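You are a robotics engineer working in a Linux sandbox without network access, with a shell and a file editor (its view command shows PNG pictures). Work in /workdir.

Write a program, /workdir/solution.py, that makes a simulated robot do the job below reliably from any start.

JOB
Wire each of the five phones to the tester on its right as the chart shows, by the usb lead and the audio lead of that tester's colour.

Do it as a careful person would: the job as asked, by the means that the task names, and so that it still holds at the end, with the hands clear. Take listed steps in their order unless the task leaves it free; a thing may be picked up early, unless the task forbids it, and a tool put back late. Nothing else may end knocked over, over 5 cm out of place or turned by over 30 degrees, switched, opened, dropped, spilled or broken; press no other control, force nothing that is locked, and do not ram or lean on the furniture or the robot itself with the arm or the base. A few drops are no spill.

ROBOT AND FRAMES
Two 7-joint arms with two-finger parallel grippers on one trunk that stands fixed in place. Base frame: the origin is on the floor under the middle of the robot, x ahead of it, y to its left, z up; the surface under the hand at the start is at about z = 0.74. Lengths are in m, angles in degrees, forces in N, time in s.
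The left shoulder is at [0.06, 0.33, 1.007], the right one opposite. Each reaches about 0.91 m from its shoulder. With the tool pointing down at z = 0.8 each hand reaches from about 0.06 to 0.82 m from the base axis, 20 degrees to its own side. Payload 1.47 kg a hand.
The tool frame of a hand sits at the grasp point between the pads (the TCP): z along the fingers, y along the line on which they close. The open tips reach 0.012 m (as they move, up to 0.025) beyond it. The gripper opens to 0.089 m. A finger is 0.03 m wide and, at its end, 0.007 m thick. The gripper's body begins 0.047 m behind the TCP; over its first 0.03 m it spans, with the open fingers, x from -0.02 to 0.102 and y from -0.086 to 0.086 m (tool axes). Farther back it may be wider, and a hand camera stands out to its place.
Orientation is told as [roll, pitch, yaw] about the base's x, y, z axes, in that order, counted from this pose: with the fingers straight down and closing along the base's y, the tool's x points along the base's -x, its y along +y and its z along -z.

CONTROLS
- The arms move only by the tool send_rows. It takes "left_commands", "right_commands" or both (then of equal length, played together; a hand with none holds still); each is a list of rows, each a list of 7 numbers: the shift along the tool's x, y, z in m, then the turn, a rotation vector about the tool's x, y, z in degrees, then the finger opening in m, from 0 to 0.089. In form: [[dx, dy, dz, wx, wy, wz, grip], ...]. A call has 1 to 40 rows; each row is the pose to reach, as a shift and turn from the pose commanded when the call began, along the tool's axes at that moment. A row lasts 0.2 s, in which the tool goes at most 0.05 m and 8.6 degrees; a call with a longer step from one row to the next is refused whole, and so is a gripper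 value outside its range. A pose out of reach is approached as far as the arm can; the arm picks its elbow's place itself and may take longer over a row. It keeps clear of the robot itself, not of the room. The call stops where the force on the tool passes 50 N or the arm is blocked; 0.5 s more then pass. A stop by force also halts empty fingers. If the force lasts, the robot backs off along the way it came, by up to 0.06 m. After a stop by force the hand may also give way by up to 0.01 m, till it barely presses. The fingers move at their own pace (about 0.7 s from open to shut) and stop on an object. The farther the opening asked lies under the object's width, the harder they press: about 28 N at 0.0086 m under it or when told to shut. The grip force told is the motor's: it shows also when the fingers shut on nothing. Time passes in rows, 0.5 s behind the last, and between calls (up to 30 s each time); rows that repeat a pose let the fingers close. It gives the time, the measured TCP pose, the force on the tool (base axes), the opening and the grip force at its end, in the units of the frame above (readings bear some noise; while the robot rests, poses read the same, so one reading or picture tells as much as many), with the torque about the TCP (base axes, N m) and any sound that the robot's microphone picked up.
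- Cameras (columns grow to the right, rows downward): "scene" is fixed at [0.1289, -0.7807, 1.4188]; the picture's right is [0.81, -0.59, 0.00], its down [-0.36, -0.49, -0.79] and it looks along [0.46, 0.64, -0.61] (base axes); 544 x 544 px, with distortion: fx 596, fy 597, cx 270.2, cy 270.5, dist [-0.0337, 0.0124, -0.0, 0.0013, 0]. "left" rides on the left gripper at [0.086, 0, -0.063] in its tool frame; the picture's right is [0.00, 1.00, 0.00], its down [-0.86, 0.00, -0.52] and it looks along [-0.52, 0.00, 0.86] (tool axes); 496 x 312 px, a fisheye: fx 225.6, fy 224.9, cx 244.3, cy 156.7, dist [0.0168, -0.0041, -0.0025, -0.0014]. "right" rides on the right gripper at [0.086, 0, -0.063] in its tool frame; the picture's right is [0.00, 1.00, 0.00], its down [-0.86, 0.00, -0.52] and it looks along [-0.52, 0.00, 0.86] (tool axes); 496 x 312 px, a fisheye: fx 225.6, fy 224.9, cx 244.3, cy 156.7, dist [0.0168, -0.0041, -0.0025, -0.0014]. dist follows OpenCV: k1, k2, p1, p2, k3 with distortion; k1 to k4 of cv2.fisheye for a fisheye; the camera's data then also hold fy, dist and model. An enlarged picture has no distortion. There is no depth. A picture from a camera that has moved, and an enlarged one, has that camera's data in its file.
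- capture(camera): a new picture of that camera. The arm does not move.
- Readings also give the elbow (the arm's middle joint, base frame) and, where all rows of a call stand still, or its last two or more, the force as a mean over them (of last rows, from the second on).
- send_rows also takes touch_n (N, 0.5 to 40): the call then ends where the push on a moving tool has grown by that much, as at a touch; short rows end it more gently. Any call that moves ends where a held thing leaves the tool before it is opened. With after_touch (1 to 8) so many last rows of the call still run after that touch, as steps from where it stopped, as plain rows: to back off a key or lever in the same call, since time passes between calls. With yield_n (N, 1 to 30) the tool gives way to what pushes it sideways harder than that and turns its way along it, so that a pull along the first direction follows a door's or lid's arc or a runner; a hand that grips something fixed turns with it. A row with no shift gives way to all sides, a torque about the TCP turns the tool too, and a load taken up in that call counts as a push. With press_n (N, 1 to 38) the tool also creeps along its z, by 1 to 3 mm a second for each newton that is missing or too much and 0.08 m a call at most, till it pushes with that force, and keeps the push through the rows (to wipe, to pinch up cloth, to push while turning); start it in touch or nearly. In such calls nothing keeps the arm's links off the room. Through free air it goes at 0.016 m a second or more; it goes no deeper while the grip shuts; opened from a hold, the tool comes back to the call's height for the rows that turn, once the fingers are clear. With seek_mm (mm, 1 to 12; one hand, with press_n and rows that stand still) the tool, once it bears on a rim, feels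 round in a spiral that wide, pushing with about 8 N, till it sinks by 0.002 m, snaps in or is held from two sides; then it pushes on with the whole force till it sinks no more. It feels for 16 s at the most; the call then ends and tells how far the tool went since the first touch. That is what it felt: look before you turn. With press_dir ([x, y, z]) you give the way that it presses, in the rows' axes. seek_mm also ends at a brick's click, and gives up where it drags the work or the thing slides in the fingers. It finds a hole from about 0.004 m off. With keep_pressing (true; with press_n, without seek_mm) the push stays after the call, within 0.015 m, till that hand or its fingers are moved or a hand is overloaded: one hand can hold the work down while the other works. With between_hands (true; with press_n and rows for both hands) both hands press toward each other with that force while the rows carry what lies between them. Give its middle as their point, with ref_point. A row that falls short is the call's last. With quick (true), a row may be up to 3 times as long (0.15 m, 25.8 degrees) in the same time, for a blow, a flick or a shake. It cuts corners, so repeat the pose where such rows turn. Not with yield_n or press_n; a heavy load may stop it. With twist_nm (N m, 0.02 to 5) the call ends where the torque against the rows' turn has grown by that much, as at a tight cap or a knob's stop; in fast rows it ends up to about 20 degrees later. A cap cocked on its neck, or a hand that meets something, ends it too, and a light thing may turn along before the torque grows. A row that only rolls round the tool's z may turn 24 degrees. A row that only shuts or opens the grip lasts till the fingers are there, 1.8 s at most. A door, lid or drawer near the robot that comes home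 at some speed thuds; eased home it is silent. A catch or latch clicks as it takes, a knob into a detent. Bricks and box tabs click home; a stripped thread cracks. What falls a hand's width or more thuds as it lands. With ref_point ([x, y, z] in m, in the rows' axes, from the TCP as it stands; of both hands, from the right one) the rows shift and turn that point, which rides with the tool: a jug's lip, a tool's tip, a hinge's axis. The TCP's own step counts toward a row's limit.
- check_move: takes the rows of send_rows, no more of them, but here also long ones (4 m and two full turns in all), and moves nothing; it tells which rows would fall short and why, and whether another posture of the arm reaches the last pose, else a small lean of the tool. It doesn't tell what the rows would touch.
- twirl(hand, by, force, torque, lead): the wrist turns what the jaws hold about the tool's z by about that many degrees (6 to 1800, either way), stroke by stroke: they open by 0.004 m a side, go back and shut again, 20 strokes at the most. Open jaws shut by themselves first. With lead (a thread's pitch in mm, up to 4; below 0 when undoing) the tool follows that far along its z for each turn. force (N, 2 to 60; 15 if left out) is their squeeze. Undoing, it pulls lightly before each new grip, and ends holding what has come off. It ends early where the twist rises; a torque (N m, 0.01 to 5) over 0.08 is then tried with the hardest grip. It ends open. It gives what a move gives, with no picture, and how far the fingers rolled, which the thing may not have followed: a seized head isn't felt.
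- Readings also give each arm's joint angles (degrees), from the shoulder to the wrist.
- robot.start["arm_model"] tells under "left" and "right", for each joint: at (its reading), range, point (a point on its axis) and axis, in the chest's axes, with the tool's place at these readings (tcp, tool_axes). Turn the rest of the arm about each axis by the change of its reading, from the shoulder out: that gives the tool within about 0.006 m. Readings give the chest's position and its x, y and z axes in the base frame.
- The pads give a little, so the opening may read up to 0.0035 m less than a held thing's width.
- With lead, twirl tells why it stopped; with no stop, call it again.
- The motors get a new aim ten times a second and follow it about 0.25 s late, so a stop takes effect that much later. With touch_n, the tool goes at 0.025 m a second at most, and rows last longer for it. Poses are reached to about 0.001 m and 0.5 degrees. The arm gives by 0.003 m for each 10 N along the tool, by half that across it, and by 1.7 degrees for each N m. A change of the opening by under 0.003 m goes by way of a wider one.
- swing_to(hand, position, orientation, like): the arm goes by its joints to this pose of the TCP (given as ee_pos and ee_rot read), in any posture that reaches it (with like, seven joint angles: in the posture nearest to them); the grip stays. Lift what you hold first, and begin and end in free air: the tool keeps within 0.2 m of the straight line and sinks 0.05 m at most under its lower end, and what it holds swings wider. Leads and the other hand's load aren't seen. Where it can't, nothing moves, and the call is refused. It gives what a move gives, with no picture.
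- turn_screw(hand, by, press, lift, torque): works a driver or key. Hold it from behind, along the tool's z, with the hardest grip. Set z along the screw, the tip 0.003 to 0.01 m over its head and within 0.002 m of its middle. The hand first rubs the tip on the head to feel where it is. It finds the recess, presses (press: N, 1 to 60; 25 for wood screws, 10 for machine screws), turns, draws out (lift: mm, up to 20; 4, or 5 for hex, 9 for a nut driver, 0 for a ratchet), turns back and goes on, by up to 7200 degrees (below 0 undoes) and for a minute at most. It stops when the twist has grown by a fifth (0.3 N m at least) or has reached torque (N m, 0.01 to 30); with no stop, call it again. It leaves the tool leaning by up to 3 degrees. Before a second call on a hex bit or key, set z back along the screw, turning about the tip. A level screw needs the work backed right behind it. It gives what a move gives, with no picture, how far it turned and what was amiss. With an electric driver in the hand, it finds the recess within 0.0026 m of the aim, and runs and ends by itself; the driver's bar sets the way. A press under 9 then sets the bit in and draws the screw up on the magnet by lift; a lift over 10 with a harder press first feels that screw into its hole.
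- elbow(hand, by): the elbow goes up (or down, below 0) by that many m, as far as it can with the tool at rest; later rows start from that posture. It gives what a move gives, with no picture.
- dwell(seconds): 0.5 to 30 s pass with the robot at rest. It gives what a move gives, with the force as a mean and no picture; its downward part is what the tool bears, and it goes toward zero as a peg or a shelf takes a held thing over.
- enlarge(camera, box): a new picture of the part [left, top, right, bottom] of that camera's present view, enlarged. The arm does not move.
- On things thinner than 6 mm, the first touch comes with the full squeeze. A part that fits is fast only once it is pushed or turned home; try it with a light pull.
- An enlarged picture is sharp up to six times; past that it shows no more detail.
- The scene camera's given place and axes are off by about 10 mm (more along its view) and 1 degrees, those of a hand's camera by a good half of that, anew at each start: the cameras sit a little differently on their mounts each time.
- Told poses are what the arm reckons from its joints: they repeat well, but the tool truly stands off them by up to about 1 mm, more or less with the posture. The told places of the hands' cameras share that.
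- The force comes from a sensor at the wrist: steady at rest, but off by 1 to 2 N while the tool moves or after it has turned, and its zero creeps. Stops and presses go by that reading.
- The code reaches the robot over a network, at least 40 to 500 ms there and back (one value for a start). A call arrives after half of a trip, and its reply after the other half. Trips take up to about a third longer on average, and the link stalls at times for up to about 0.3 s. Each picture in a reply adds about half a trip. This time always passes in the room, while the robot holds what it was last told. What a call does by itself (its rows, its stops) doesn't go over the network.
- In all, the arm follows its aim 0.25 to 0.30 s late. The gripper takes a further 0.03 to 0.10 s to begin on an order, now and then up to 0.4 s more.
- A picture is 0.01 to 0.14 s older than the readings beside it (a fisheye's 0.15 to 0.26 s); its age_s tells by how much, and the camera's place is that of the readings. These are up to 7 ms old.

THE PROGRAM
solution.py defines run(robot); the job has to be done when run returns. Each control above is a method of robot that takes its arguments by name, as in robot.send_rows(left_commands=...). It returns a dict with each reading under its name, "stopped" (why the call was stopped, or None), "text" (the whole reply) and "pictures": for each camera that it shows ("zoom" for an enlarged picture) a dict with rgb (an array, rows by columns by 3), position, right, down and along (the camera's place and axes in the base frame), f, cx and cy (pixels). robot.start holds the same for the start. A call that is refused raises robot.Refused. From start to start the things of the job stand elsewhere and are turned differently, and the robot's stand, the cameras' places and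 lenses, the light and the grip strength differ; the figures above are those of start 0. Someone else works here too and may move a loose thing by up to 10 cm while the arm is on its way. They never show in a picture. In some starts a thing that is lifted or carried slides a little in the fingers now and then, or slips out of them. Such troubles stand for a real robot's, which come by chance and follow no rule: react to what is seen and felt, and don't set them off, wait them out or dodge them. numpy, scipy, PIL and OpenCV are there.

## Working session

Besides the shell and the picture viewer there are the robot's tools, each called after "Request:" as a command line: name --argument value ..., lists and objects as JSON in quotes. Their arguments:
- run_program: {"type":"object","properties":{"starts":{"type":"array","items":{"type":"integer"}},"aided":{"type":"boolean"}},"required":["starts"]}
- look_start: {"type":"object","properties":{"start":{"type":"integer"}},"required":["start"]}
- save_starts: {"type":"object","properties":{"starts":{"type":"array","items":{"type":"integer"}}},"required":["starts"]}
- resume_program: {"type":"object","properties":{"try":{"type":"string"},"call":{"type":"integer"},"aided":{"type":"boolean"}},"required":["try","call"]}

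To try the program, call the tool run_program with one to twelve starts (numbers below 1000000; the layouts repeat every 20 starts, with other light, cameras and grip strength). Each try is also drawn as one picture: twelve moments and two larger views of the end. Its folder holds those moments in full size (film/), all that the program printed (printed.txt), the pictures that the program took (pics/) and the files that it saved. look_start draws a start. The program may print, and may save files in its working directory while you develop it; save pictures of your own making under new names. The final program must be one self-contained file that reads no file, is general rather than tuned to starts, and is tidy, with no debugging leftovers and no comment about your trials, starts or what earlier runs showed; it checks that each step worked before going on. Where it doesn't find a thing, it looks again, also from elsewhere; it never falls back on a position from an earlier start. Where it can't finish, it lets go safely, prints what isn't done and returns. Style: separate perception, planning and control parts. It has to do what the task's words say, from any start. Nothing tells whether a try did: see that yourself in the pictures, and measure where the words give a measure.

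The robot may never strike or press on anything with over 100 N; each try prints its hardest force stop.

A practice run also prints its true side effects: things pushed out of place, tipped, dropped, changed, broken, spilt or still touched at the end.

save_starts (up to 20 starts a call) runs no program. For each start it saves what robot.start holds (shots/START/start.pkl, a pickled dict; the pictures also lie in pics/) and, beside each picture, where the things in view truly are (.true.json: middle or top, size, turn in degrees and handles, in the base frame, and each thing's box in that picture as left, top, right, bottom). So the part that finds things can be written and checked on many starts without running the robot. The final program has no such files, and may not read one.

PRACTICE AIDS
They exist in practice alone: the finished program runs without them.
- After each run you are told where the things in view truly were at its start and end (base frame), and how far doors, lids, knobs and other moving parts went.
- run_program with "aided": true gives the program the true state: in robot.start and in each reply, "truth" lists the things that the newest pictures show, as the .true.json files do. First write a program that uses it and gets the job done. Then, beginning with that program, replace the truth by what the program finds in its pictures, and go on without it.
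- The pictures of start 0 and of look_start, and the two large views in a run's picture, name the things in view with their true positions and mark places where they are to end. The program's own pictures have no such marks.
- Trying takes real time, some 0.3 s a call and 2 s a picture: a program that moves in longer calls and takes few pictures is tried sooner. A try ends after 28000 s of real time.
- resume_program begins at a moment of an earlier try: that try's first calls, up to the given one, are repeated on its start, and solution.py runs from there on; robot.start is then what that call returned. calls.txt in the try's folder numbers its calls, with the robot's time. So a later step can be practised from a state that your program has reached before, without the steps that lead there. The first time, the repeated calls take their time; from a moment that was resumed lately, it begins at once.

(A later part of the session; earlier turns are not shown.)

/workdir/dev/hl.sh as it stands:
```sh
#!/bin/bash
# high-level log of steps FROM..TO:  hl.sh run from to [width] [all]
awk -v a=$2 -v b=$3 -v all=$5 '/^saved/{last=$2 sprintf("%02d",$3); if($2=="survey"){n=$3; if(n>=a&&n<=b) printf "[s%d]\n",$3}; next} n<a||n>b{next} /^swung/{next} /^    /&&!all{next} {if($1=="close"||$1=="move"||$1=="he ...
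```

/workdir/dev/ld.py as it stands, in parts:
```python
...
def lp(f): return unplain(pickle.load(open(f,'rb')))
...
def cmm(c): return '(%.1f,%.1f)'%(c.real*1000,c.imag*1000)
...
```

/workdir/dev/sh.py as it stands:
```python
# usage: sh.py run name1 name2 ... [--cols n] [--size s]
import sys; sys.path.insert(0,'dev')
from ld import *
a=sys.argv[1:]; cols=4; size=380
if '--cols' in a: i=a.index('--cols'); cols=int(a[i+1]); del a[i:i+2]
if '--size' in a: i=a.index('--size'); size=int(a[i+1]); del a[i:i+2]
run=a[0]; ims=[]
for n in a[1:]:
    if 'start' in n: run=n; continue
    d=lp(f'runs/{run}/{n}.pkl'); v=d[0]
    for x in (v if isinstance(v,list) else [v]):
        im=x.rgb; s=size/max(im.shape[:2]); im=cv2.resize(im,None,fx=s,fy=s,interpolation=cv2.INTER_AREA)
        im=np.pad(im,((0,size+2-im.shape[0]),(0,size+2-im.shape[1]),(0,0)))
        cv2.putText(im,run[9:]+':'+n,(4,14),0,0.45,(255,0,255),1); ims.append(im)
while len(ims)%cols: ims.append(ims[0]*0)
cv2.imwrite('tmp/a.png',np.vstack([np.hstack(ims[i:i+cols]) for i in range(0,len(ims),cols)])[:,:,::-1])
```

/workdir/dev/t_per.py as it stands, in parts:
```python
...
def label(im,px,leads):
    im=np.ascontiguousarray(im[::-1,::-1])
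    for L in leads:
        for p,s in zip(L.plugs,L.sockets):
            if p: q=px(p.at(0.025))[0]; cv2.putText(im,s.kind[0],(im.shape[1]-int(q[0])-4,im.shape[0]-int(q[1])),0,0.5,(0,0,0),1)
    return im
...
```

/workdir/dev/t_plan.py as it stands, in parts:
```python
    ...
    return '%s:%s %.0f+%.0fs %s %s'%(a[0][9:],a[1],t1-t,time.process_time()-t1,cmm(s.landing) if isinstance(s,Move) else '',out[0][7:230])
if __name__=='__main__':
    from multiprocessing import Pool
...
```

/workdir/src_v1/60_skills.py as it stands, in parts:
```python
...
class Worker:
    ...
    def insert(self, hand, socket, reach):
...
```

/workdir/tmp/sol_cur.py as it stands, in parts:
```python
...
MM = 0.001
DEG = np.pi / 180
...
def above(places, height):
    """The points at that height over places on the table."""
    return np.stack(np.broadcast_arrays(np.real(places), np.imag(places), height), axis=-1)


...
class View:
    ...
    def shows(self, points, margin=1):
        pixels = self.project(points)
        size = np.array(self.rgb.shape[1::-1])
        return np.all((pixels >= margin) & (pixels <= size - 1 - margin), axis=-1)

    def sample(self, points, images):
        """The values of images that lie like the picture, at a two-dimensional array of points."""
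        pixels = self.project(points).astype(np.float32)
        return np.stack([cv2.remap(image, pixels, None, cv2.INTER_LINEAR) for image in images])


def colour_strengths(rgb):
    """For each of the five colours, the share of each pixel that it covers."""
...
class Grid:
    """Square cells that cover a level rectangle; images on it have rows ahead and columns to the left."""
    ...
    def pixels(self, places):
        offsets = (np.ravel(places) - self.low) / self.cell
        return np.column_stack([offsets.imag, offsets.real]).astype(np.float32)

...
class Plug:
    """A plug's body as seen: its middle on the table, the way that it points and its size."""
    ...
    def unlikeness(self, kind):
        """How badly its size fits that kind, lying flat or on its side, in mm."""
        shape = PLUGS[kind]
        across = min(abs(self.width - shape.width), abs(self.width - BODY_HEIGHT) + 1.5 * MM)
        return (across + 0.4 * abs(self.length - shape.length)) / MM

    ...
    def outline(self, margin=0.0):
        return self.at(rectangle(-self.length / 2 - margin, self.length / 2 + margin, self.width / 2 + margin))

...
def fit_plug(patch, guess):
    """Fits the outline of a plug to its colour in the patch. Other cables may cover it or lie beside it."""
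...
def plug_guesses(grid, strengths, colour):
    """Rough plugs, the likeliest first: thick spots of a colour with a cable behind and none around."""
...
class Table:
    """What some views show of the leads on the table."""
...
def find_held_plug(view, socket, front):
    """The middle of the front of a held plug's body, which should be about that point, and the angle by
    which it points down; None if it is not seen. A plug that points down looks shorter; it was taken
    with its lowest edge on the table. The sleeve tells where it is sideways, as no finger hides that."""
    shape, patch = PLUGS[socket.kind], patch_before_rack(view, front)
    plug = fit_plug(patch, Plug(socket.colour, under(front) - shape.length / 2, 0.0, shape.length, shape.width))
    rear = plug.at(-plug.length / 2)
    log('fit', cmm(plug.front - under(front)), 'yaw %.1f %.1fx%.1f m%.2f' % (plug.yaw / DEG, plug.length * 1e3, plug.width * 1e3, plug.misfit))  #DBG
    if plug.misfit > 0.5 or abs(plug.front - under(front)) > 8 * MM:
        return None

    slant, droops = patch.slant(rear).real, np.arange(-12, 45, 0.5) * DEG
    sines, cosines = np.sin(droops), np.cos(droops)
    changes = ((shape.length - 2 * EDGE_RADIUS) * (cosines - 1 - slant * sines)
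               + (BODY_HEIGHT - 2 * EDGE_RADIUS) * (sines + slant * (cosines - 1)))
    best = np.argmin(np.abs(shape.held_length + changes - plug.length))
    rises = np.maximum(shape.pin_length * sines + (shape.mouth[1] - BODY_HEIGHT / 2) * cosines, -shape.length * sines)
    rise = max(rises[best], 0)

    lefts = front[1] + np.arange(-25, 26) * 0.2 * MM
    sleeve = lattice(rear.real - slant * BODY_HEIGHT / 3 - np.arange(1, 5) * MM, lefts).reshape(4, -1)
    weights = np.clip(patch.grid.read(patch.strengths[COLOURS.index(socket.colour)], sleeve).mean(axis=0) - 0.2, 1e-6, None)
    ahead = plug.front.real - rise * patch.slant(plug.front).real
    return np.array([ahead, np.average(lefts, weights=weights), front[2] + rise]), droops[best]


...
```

View /workdir/tmp/a.png

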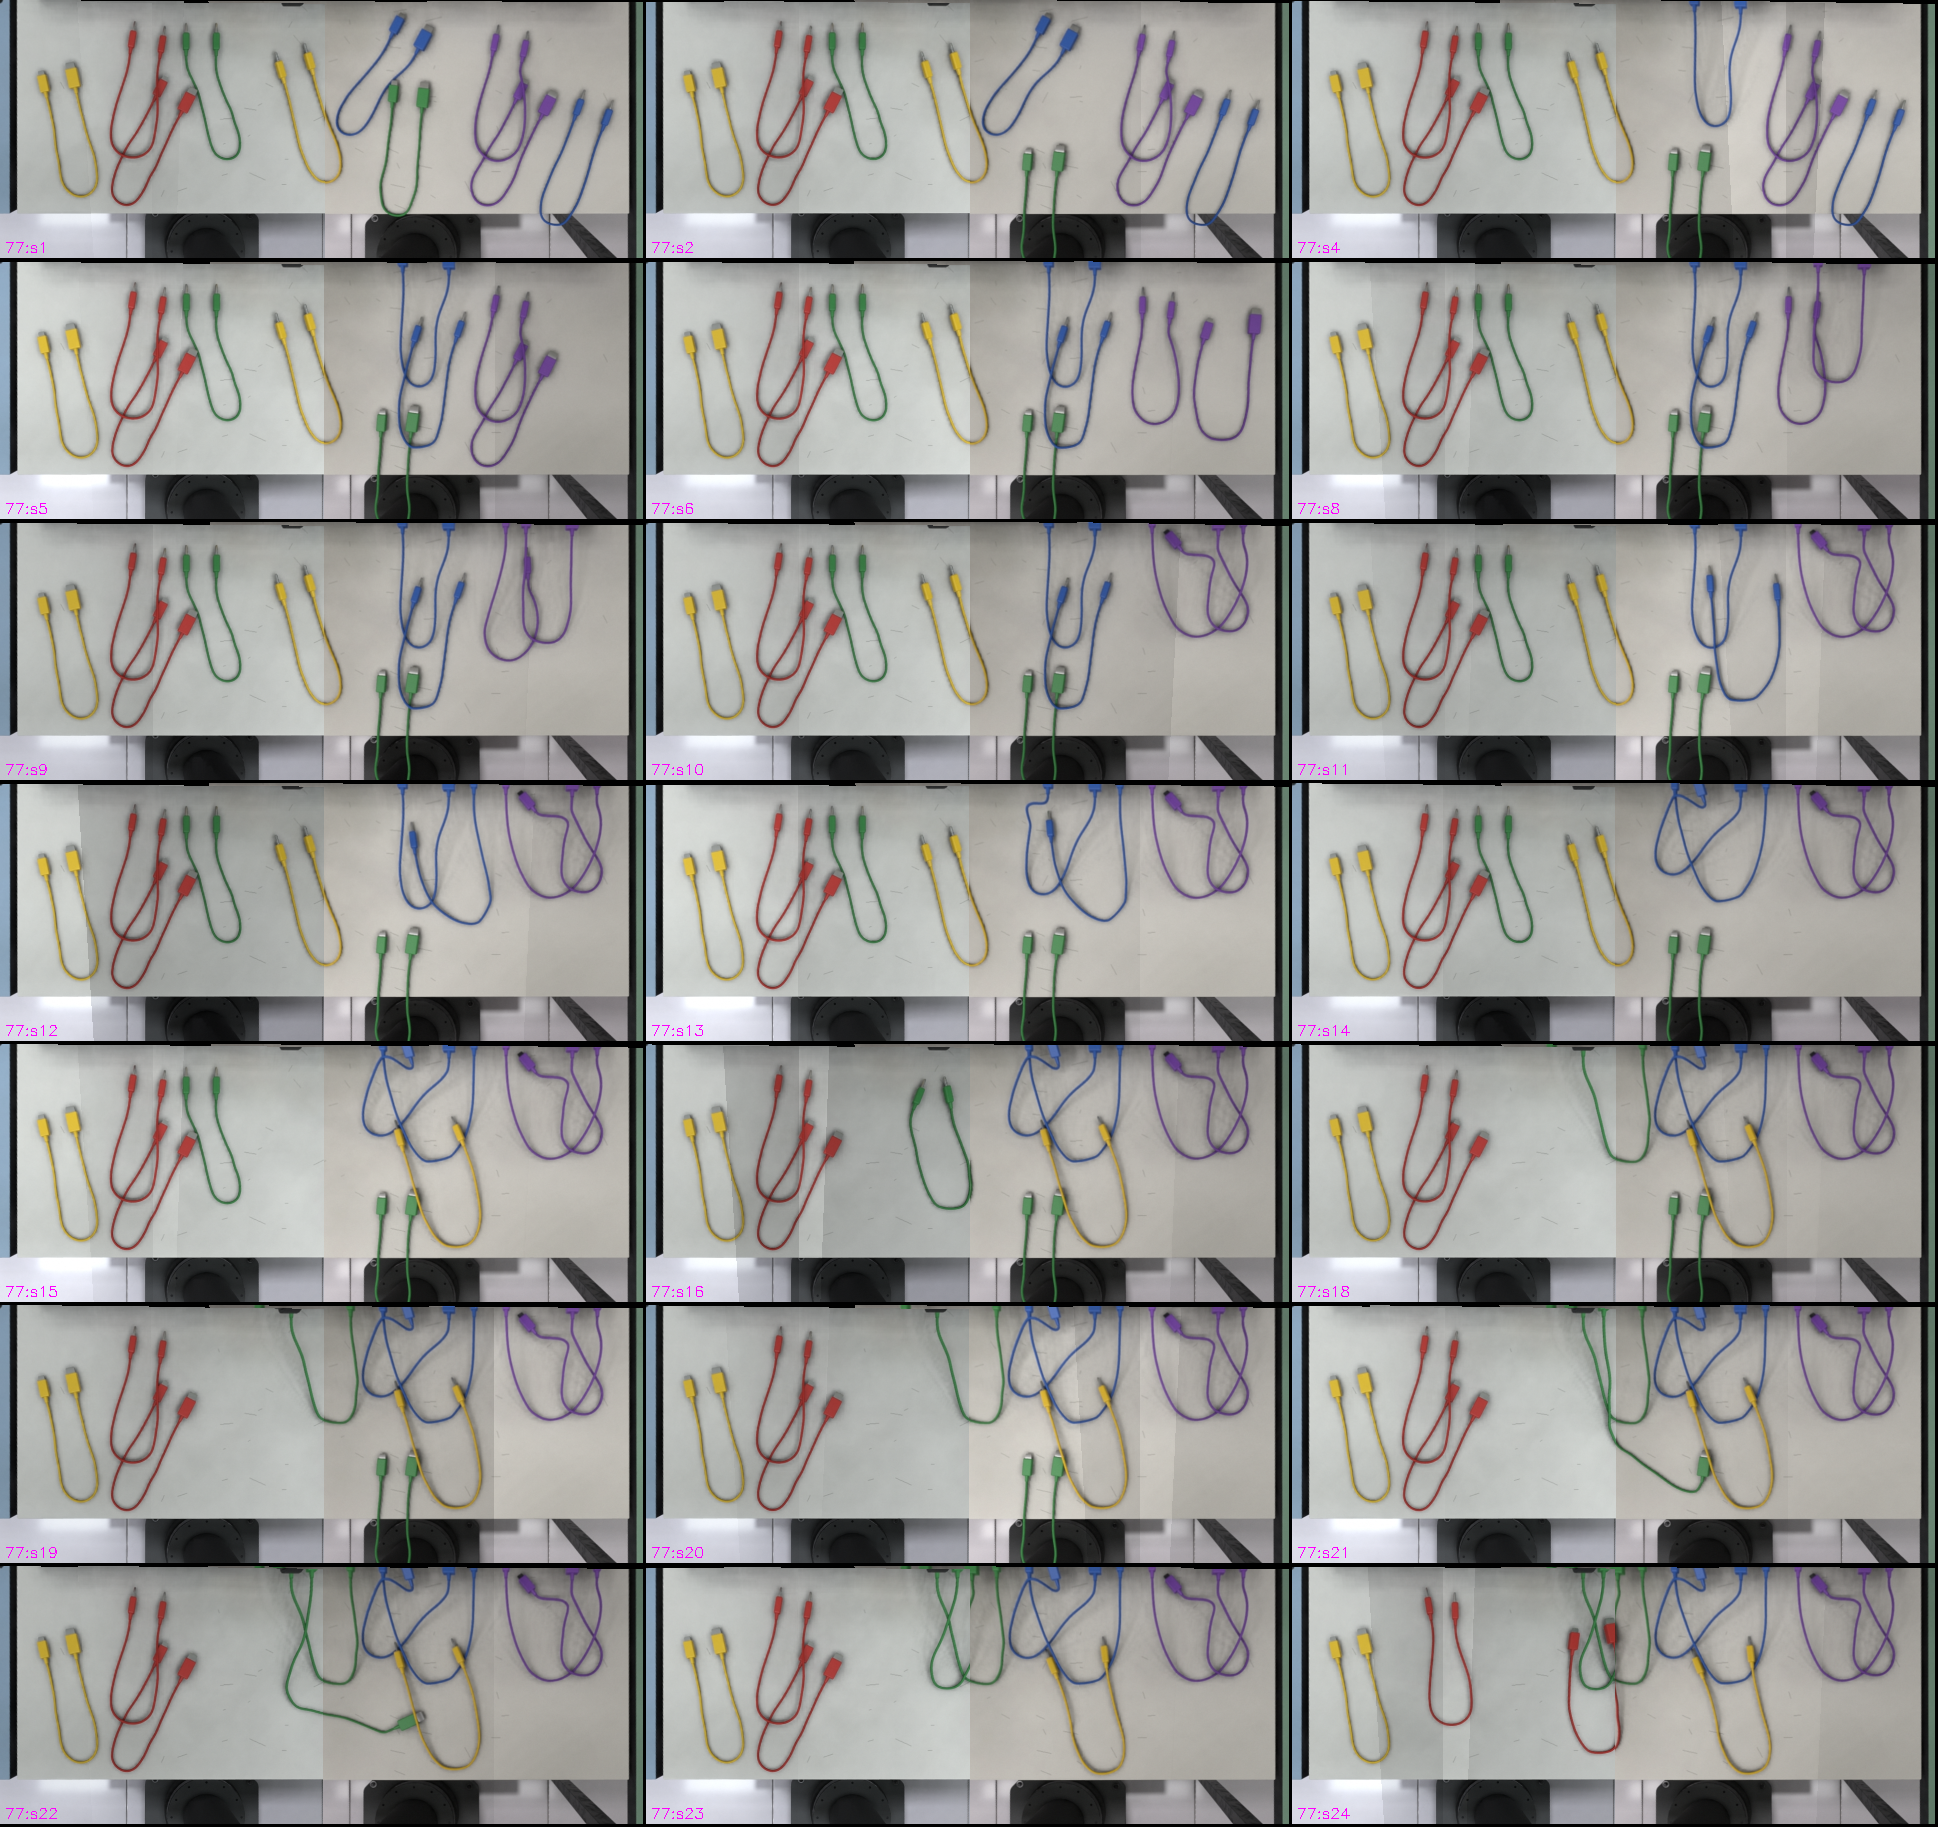

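```bash
cd /workdir && dev/hl.sh 018_start77 12 13 150 1 | grep -v "^offers\|^leads\|280.0"; grep -l " pop" runs/01[2-8]*/log.txt; python3 dev/sh.py 018_start77 close09 held06 close12 close13 held08 018_start65 close07 held04 018_start67 close07 close08 close17 --cols 5 --size 380; ls runs/018_start77 | tr '\n' ' '
```

```text
[s12]
    r 697.5 9 [-86.5 -130.5 75.0 0.0 0.0 7.7] err [0.2 -0.8 -0.6 0.0 0.1 0.1] F [ 0.2 -0.1  0.4] w 60.0 [ -52   49   81  120  -55   65 -131] e1.19   
    l 697.5 9 [-182.6 461.6 300.0 0.0 0.0 20.0] err [-0.1 -0.5 0.2 0.1 -0.1 -0.2] F [-0.5 -0.3 -0.4] w 88.8 [-110   52  127  118  -40   97 -135] e1.21
close12 close bap/r was (-79.7,-129.6) 8 [('(-79.1,-129.7)', 8, '22.6x9.3 m0.13')]
grasp open 15.5 0.003 [8. 0.]
    r 700.7 8 [-85.5 -132.1 8.0 0.0 0.0 7.8] err [0.6 -0.2 0.1 -0.2 0.0 -0.1] F [-0.1 -0.1  0.2] w 15.2 [ -47   53   72  120  -63   59 -128] e1.17   
    r 702.8 3 [-85.5 -132.1 3.0 0.0 0.0 7.8] err [0.6 -0.3 0.3 -0.1 0.0 -0.1] F [0.4 0.3 0.7] w 15.2 [ -46   54   71  120  -63   58 -128] e1.17   
    r 706.8 2 [-85.5 -132.1 3.0 0.0 0.0 7.8] err [0.7 -0.2 0.6 -0.1 0.0 -0.1] F [0.  0.1 0.5] w 9.2 [ -46   53   71  120  -63   58 -128] e1.17   
    r 708.0 1 [-85.5 -132.1 7.0 0.0 0.0 7.8] err [0.9 -0.3 -0.3 -0.1 0.0 -0.1] F [1.  0.1 0.6] w 1.6 [ -47   53   72  120  -63   59 -128] e1.17   
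    r 711.9 5 [-63.3 -99.6 35.6 0.0 0.0 0.0] err [0.6 -0.9 0.1 -0.3 -0.4 -0.2] F [-0.5 -0.2 -0.2] w 1.6 [ -40   52   72  114  -59   62 -121] e1.17   
SETBACK bap/r the lead has slipped
    r 714.2 2 [-63.3 -99.6 2.0 0.0 0.0 0.0] err [1.2 -0.7 0.6 -0.3 -0.4 -0.1] F [ 0.  -0.4  1.2] w 1.6 [ -38   54   68  114  -62   59 -119] e1.16   
    r 717.2 6 [-63.3 -99.6 75.0 0.0 0.0 0.0] err [0.1 -0.4 -0.2 -0.4 -0.1 -0.1] F [-0.1  0.1 -0.1] w 6.0 [ -42   50   77  112  -55   66 -123] e1.19   
[s13]
    l 732.1 13 [-70.6 -117.4 75.0 0.0 -4.0 5.6] err [-0.2 -0.2 -0.7 0.0 0.0 -0.1] F [-0.9  0.3 -0.3] w 60.0 [  18   59   52   66  -49   72 -106] e1.13
    r 732.1 13 [-182.5 -377.9 300.0 0.0 0.0 -20.0] err [-0.0 -0.1 -0.1 0.0 0.1 -0.1] F [ 0.4  0.3 -0.3] w 88.4 [-107   55  126  118  -42  100 -133] e1
close13 close bap/l was (-63.7,-116.7) 6 [('(-62.3,-116.8)', 7, '22.4x9.3 m0.13')]
grasp open 18.5 None [ 7. -4.]
    l 735.4 8 [-69.1 -117.6 9.0 0.0 -4.0 6.7] err [0.4 0.1 0.7 0.0 0.0 0.0] F [-0.5  0.1  0.6] w 18.4 [  19   65   50   68  -53   67 -103] e1.10   
    l 738.0 7 [-69.1 -117.6 -3.0 0.0 -4.0 6.7] err [0.8 -0.3 3.4 0.0 0.0 0.0] F [0.  0.2 1.2] w 18.4 [  19   66   50   67  -53   66 -103] e1.10 stoppe
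    l 740.1 2 [-68.3 -118.0 0.5 0.0 -4.0 6.7] err [-0.3 1.1 -0.7 0.1 -0.1 0.0] F [-0.1  0.8  1.3] w 9.6 [  19   66   50   68  -53   66 -103] e1.10   
    l 741.5 2 [-68.3 -118.0 7.0 0.0 -4.0 6.7] err [-0.5 0.7 -0.6 0.0 0.0 0.0] F [ 0.4 -0.2 -0.7] w 9.6 [  19   65   50   68  -53   67 -103] e1.10   
    l 744.8 5 [-70.4 -99.6 31.8 0.0 -4.0 0.0] err [-0.2 0.8 -0.4 -0.1 -0.2 0.1] F [0.4 0.2 0.1] w 9.6 [  14   60   52   74  -52   66 -109] e1.12   
fit (0.2,1.5) yaw 1.9 21.3x10.1 m0.26
held08 held reach [17.4 0.0 4.0] plug [0.0 0.3 0.1] droop 6.5 mouth [0.0 -0.1 0.2]
    l 750.9 22 [-9.8 -100.0 29.7 0.0 -10.5 0.0] err [-10.1 0.1 -0.4 0.4 0.3 0.0] F [-1.6  0.2 -0.7] w 9.6 [  17   63   48   67  -56   65 -111] e1.11 s
push False [-3.1 0.1 -0.4 0.4 0.3 0.0]
    l 752.0 1 [-21.5 -99.9 29.3 0.4 -10.2 0.0] err [1.5 -0.1 -0.1 -0.5 -0.2 0.0] F [ 2.1  0.3 -0.9] w 9.6 [  17   63   48   68  -56   64 -111] e1.11  
    l 753.8 3 [-23.5 -100.0 29.7 0.0 -10.5 0.0] err [0.1 -0.4 -0.2 -0.1 0.1 0.1] F [0.1 0.2 0.2] w 12.4 [  17   62   48   68  -56   64 -110] e1.11   
    l 755.4 2 [-23.5 -100.0 29.7 0.0 -10.5 0.0] err [-0.2 0.0 -0.6 -0.1 0.1 0.0] F [-0.6  2.4  0.2] w 9.6 [  17   62   48   69  -56   64 -110] e1.11  
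    l 757.5 7 [-9.8 -100.0 29.7 0.0 -10.5 0.0] err [-11.5 0.0 -0.2 -0.1 0.2 0.1] F [-1.6  1.2 -0.3] w 9.6 [  17   62   48   68  -56   64 -111] e1.11 s
push True [-4.5 0.0 -0.2 -0.1 0.2 0.1]
    l 758.7 1 [-21.3 -100.0 29.5 -0.1 -10.3 0.1] err [0.0 0.0 0.1 0.0 0.0 0.0] F [-1.5  1.  -0.3] w 9.6 [  17   62   48   68  -56   64 -111] e1.11   
    l 760.7 4 [-21.3 -100.0 75.0 -0.1 -10.3 0.1] err [-1.8 -1.0 -1.6 -0.2 -0.2 -0.3] F [-2.2 -0.1 -2.9] w 14.4 [  17   58   49   68  -53   67 -112] e1
runs/012_start0/log.txt
runs/012_start1/log.txt
runs/012_start11/log.txt
runs/012_start12/log.txt
runs/012_start3/log.txt
runs/012_start7/log.txt
runs/013_start23/log.txt
runs/013_start27/log.txt
runs/013_start31/log.txt
runs/013_start32/log.txt
runs/017_start42/log.txt
runs/017_start49/log.txt
runs/017_start53/log.txt
runs/017_start57/log.txt
runs/017_start58/log.txt
runs/018_start65/log.txt
runs/018_start77/log.txt
cal01.pkl close01.pkl close02.pkl close03.pkl close04.pkl close05.pkl close06.pkl close07.pkl close08.pkl close09.pkl close10.pkl close11.pkl close12.pkl close13.pkl close14.pkl close15.pkl close16.pkl close17.pkl close18.pkl close19.pkl close20.pkl close21.pkl close22.pkl close23.pkl close24.pkl held01.pkl held02.pkl held03.pkl held04.pkl held05.pkl held06.pkl held07.pkl held08.pkl held09.pkl held10.pkl held11.pkl held12.pkl log.txt pics printed.txt solution.py survey01.pkl survey02.pkl survey03.pkl survey04.pkl survey05.pkl survey06.pkl survey07.pkl survey08.pkl survey09.pkl survey10.pkl survey11.pkl survey12.pkl survey13.pkl survey14.pkl survey15.pkl survey16.pkl survey17.pkl survey18.pkl survey19.pkl survey20.pkl survey21.pkl survey22.pkl survey23.pkl survey24.pkl survey25.pkl 
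```

View /workdir/tmp/a.png

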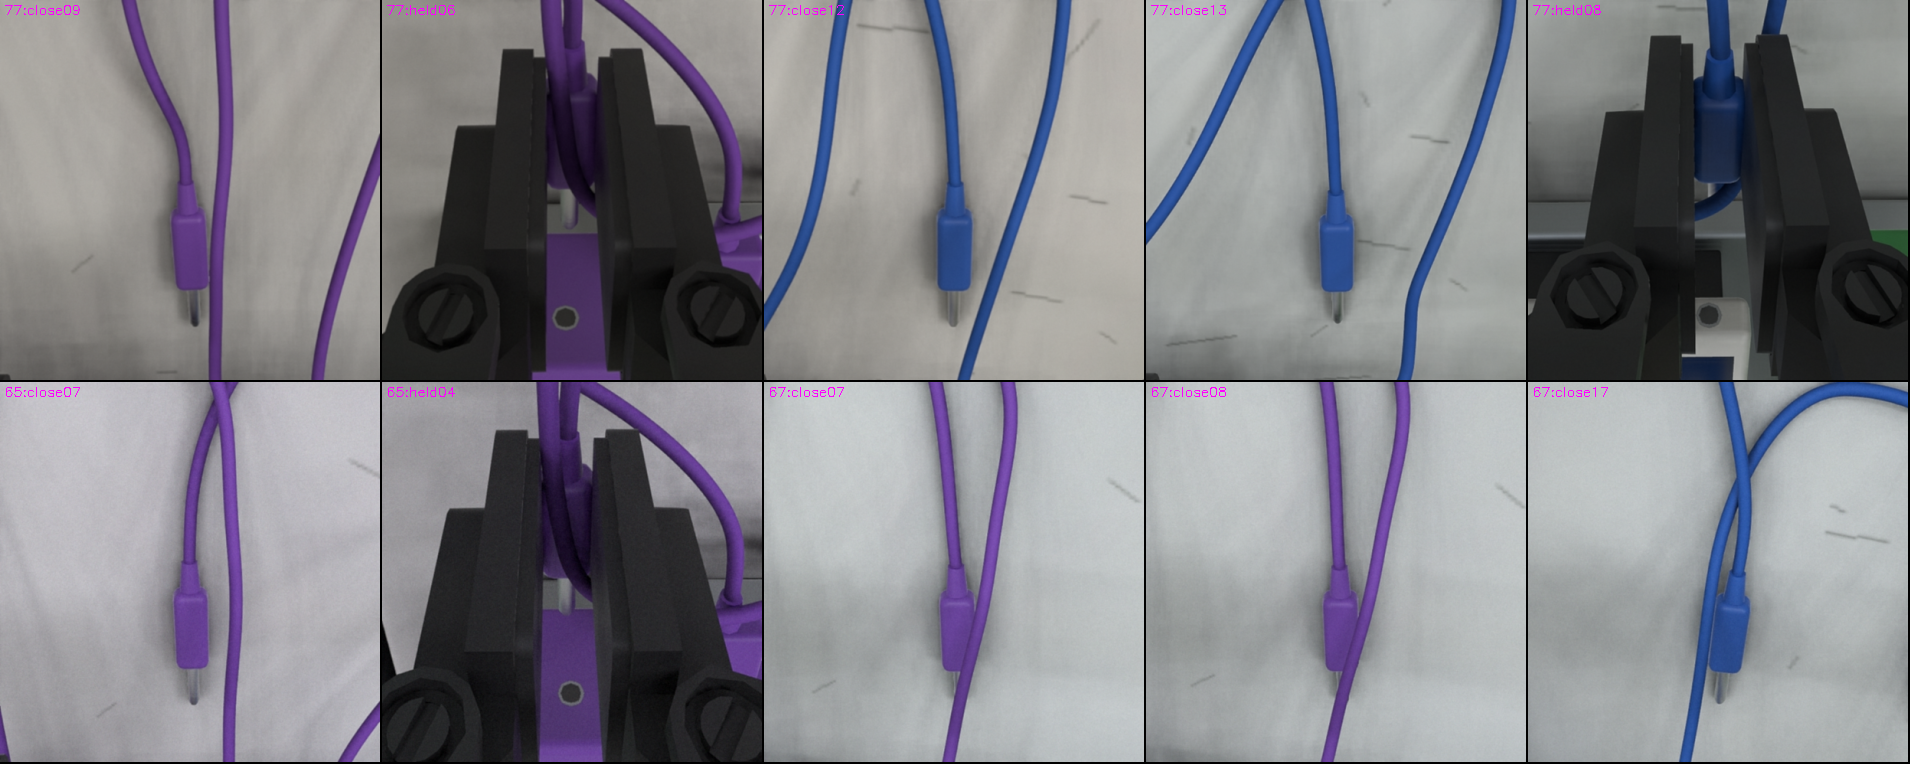

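```bash
cd /workdir && cat > dev/t_close.py <<'E'
import sys; sys.path.insert(0,'dev')
from ld import *
def close_table(run,n):
    view,low,high,h,seated=lp(f'runs/{run}/close{int(n):02d}.pkl'); return Table([view],Grid(low,complex(min(high.real,-0.004),high.imag),0.4*MM),h),set(seated)
if __name__=='__main__':
  for a in sys.argv[1:]:
    run,n,col=a.split(','); t,seated=close_table(run.replace(':','_start'),n)
    for g in plug_guesses(t.grid,t.strengths,col):
        p=fit_plug(t.patches[0],g); print(a,'guess',cmm(g.middle),round(g.yaw/DEG),'fit',cmm(p.middle),round(p.yaw/DEG),'%.1fx%.1f m%.2f'%(p.length*1e3,p.width*1e3,p.misfit),p.kind,round(p.unlikeness('audio'),1))
E
python3 dev/t_close.py 018:67,7,purple 018:67,8,purple 018:67,9,purple; grep "^close" runs/018_start67/log.txt | sed -n 4,7p; grep -n " pop" runs/018_start77/log.txt | cut -c1-60
python3 - <<'E'
import sys; sys.path.insert(0,'/workdir/dev')
from ld import *
views,_,_=lp('runs/018_start67/survey24.pkl')
for v in views:
    if not v.shows(above(np.array([-0.1+0j]),0)).all(): continue
    print('eye',v.position)
    S=colour_strengths(v.rgb)[2]
    for u in np.arange(-0.0,-0.17,-0.01):
        vs=np.arange(-0.07,0.07,0.0004); P=above((u+1j*vs)[None],0.0015); s=v.sample(P,[S])[0,0]
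        lab,n=ndimage.label(s>0.5); print('%4.0f'%(u*1e3),[round(1e3*vs[lab==i+1].mean(),1) for i in range(n)])
E
```

```text
018:67,7,purple guess (-85.0,-282.6) 348 fit (-81.9,-281.6) -8 18.3x8.9 m0.45 audio 2.3
018:67,8,purple guess (-84.7,-282.7) 348 fit (-82.2,-281.4) -9 17.3x9.0 m0.47 audio 2.6
018:67,9,purple guess (-84.6,-282.8) 348 fit (-82.3,-281.2) -9 16.9x9.1 m0.47 audio 2.6
close pap/r was (-82.9,-284.0) 9 [('(-81.9,-281.6)', -8, '18.3x8.9 m0.45')]
close pap/r was (-82.4,-283.9) 11 []
close pap/r was (-82.3,-283.9) 12 []
close pap/r was (-82.2,-258.1) 26 [('(-80.6,-256.6)', 26, '22.8x9.1 m0.25')]
201:    r 548.6 6 [-64.2 -374.4 34.9 0.0 0.0 0.0] err [0.4 -
296:    l 764.5 13 [-140.0 240.0 280.0 0.0 15.0 0.0] err [0.
297:    r 764.5 13 [-140.0 -240.0 280.0 0.0 15.0 0.0] err [-
eye [-0.1996  0.2431  0.3886]
  -0 []
 -10 [np.float64(-50.8), np.float64(12.0)]
 -20 [np.float64(-53.0), np.float64(12.0)]
 -30 [np.float64(-52.0), np.float64(12.4)]
 -40 [np.float64(-50.8), np.float64(13.8)]
 -50 [np.float64(-50.0), np.float64(15.6)]
 -60 [np.float64(-49.0), np.float64(17.6)]
 -70 [np.float64(-47.8), np.float64(19.4)]
 -80 [np.float64(-46.2), np.float64(21.2)]
 -90 [np.float64(-44.2), np.float64(22.8)]
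-100 [np.float64(-42.0), np.float64(24.6)]
-110 [np.float64(-39.8), np.float64(27.2)]
-120 [np.float64(-37.6), np.float64(30.2)]
-130 [np.float64(-34.8), np.float64(32.6)]
-140 [np.float64(-30.8), np.float64(33.0)]
-150 [np.float64(-24.8), np.float64(31.2)]
-160 [np.float64(-18.2), np.float64(28.0)]
eye [-0.2057 -0.2371  0.3875]
  -0 []
 -10 [np.float64(-8.4), np.float64(58.4)]
 -20 [np.float64(-6.2), np.float64(57.8)]
 -30 [np.float64(-6.8), np.float64(57.0)]
 -40 [np.float64(-7.6), np.float64(56.4)]
 -50 [np.float64(-8.8), np.float64(55.8)]
 -60 [np.float64(-10.0), np.float64(55.2)]
 -70 [np.float64(-11.6), np.float64(54.0)]
 -80 [np.float64(-13.2), np.float64(52.6)]
 -90 [np.float64(-14.4), np.float64(50.8)]
-100 [np.float64(-15.6), np.float64(49.2)]
-110 [np.float64(-17.2), np.float64(48.0)]
-120 [np.float64(-19.2), np.float64(46.8)]
-130 [np.float64(-20.2), np.float64(45.6)]
-140 [np.float64(-19.8), np.float64(42.2)]
-150 [np.float64(-18.0), np.float64(37.0)]
-160 [np.float64(-15.2), np.float64(30.4)]
```

```bash
cd /workdir && python3 - <<'E'
import sys; sys.path.insert(0,'/workdir/dev')
from t_close import *
ims=[]
for n in (7,8):
    t,_=close_table('018_start67',n)
    for yaw in (0,9,15):
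        p=fit_plug(t.patches[0],Plug('purple',-0.0829-0.284j,yaw*DEG,0.0225,0.0095)); print(n,cmm(p.middle),round(p.yaw/DEG),'%.1fx%.1f m%.2f'%(p.length*1e3,p.width*1e3,p.misfit))
    im=cv2.cvtColor(np.uint8(np.clip(t.strengths[4],0,1)*255),cv2.COLOR_GRAY2BGR); im=cv2.resize(im,None,fx=2,fy=2)
    cv2.polylines(im,[np.int32(2*t.grid.pixels(p.outline()))],True,(0,0,255),1); ims.append(im[::-1,::-1])
cv2.imwrite('tmp/a.png',np.hstack([cv2.resize(i,(600,600)) for i in ims]))
E
```

```text
7 (-81.8,-283.6) 11 22.6x9.4 m0.30
7 (-81.8,-283.6) 11 22.7x9.6 m0.30
7 (-81.8,-283.6) 11 22.7x9.3 m0.30
8 (-81.3,-283.5) 13 22.6x9.2 m0.29
8 (-81.3,-283.6) 13 22.5x9.6 m0.30
8 (-81.4,-283.6) 13 22.7x9.3 m0.29
```

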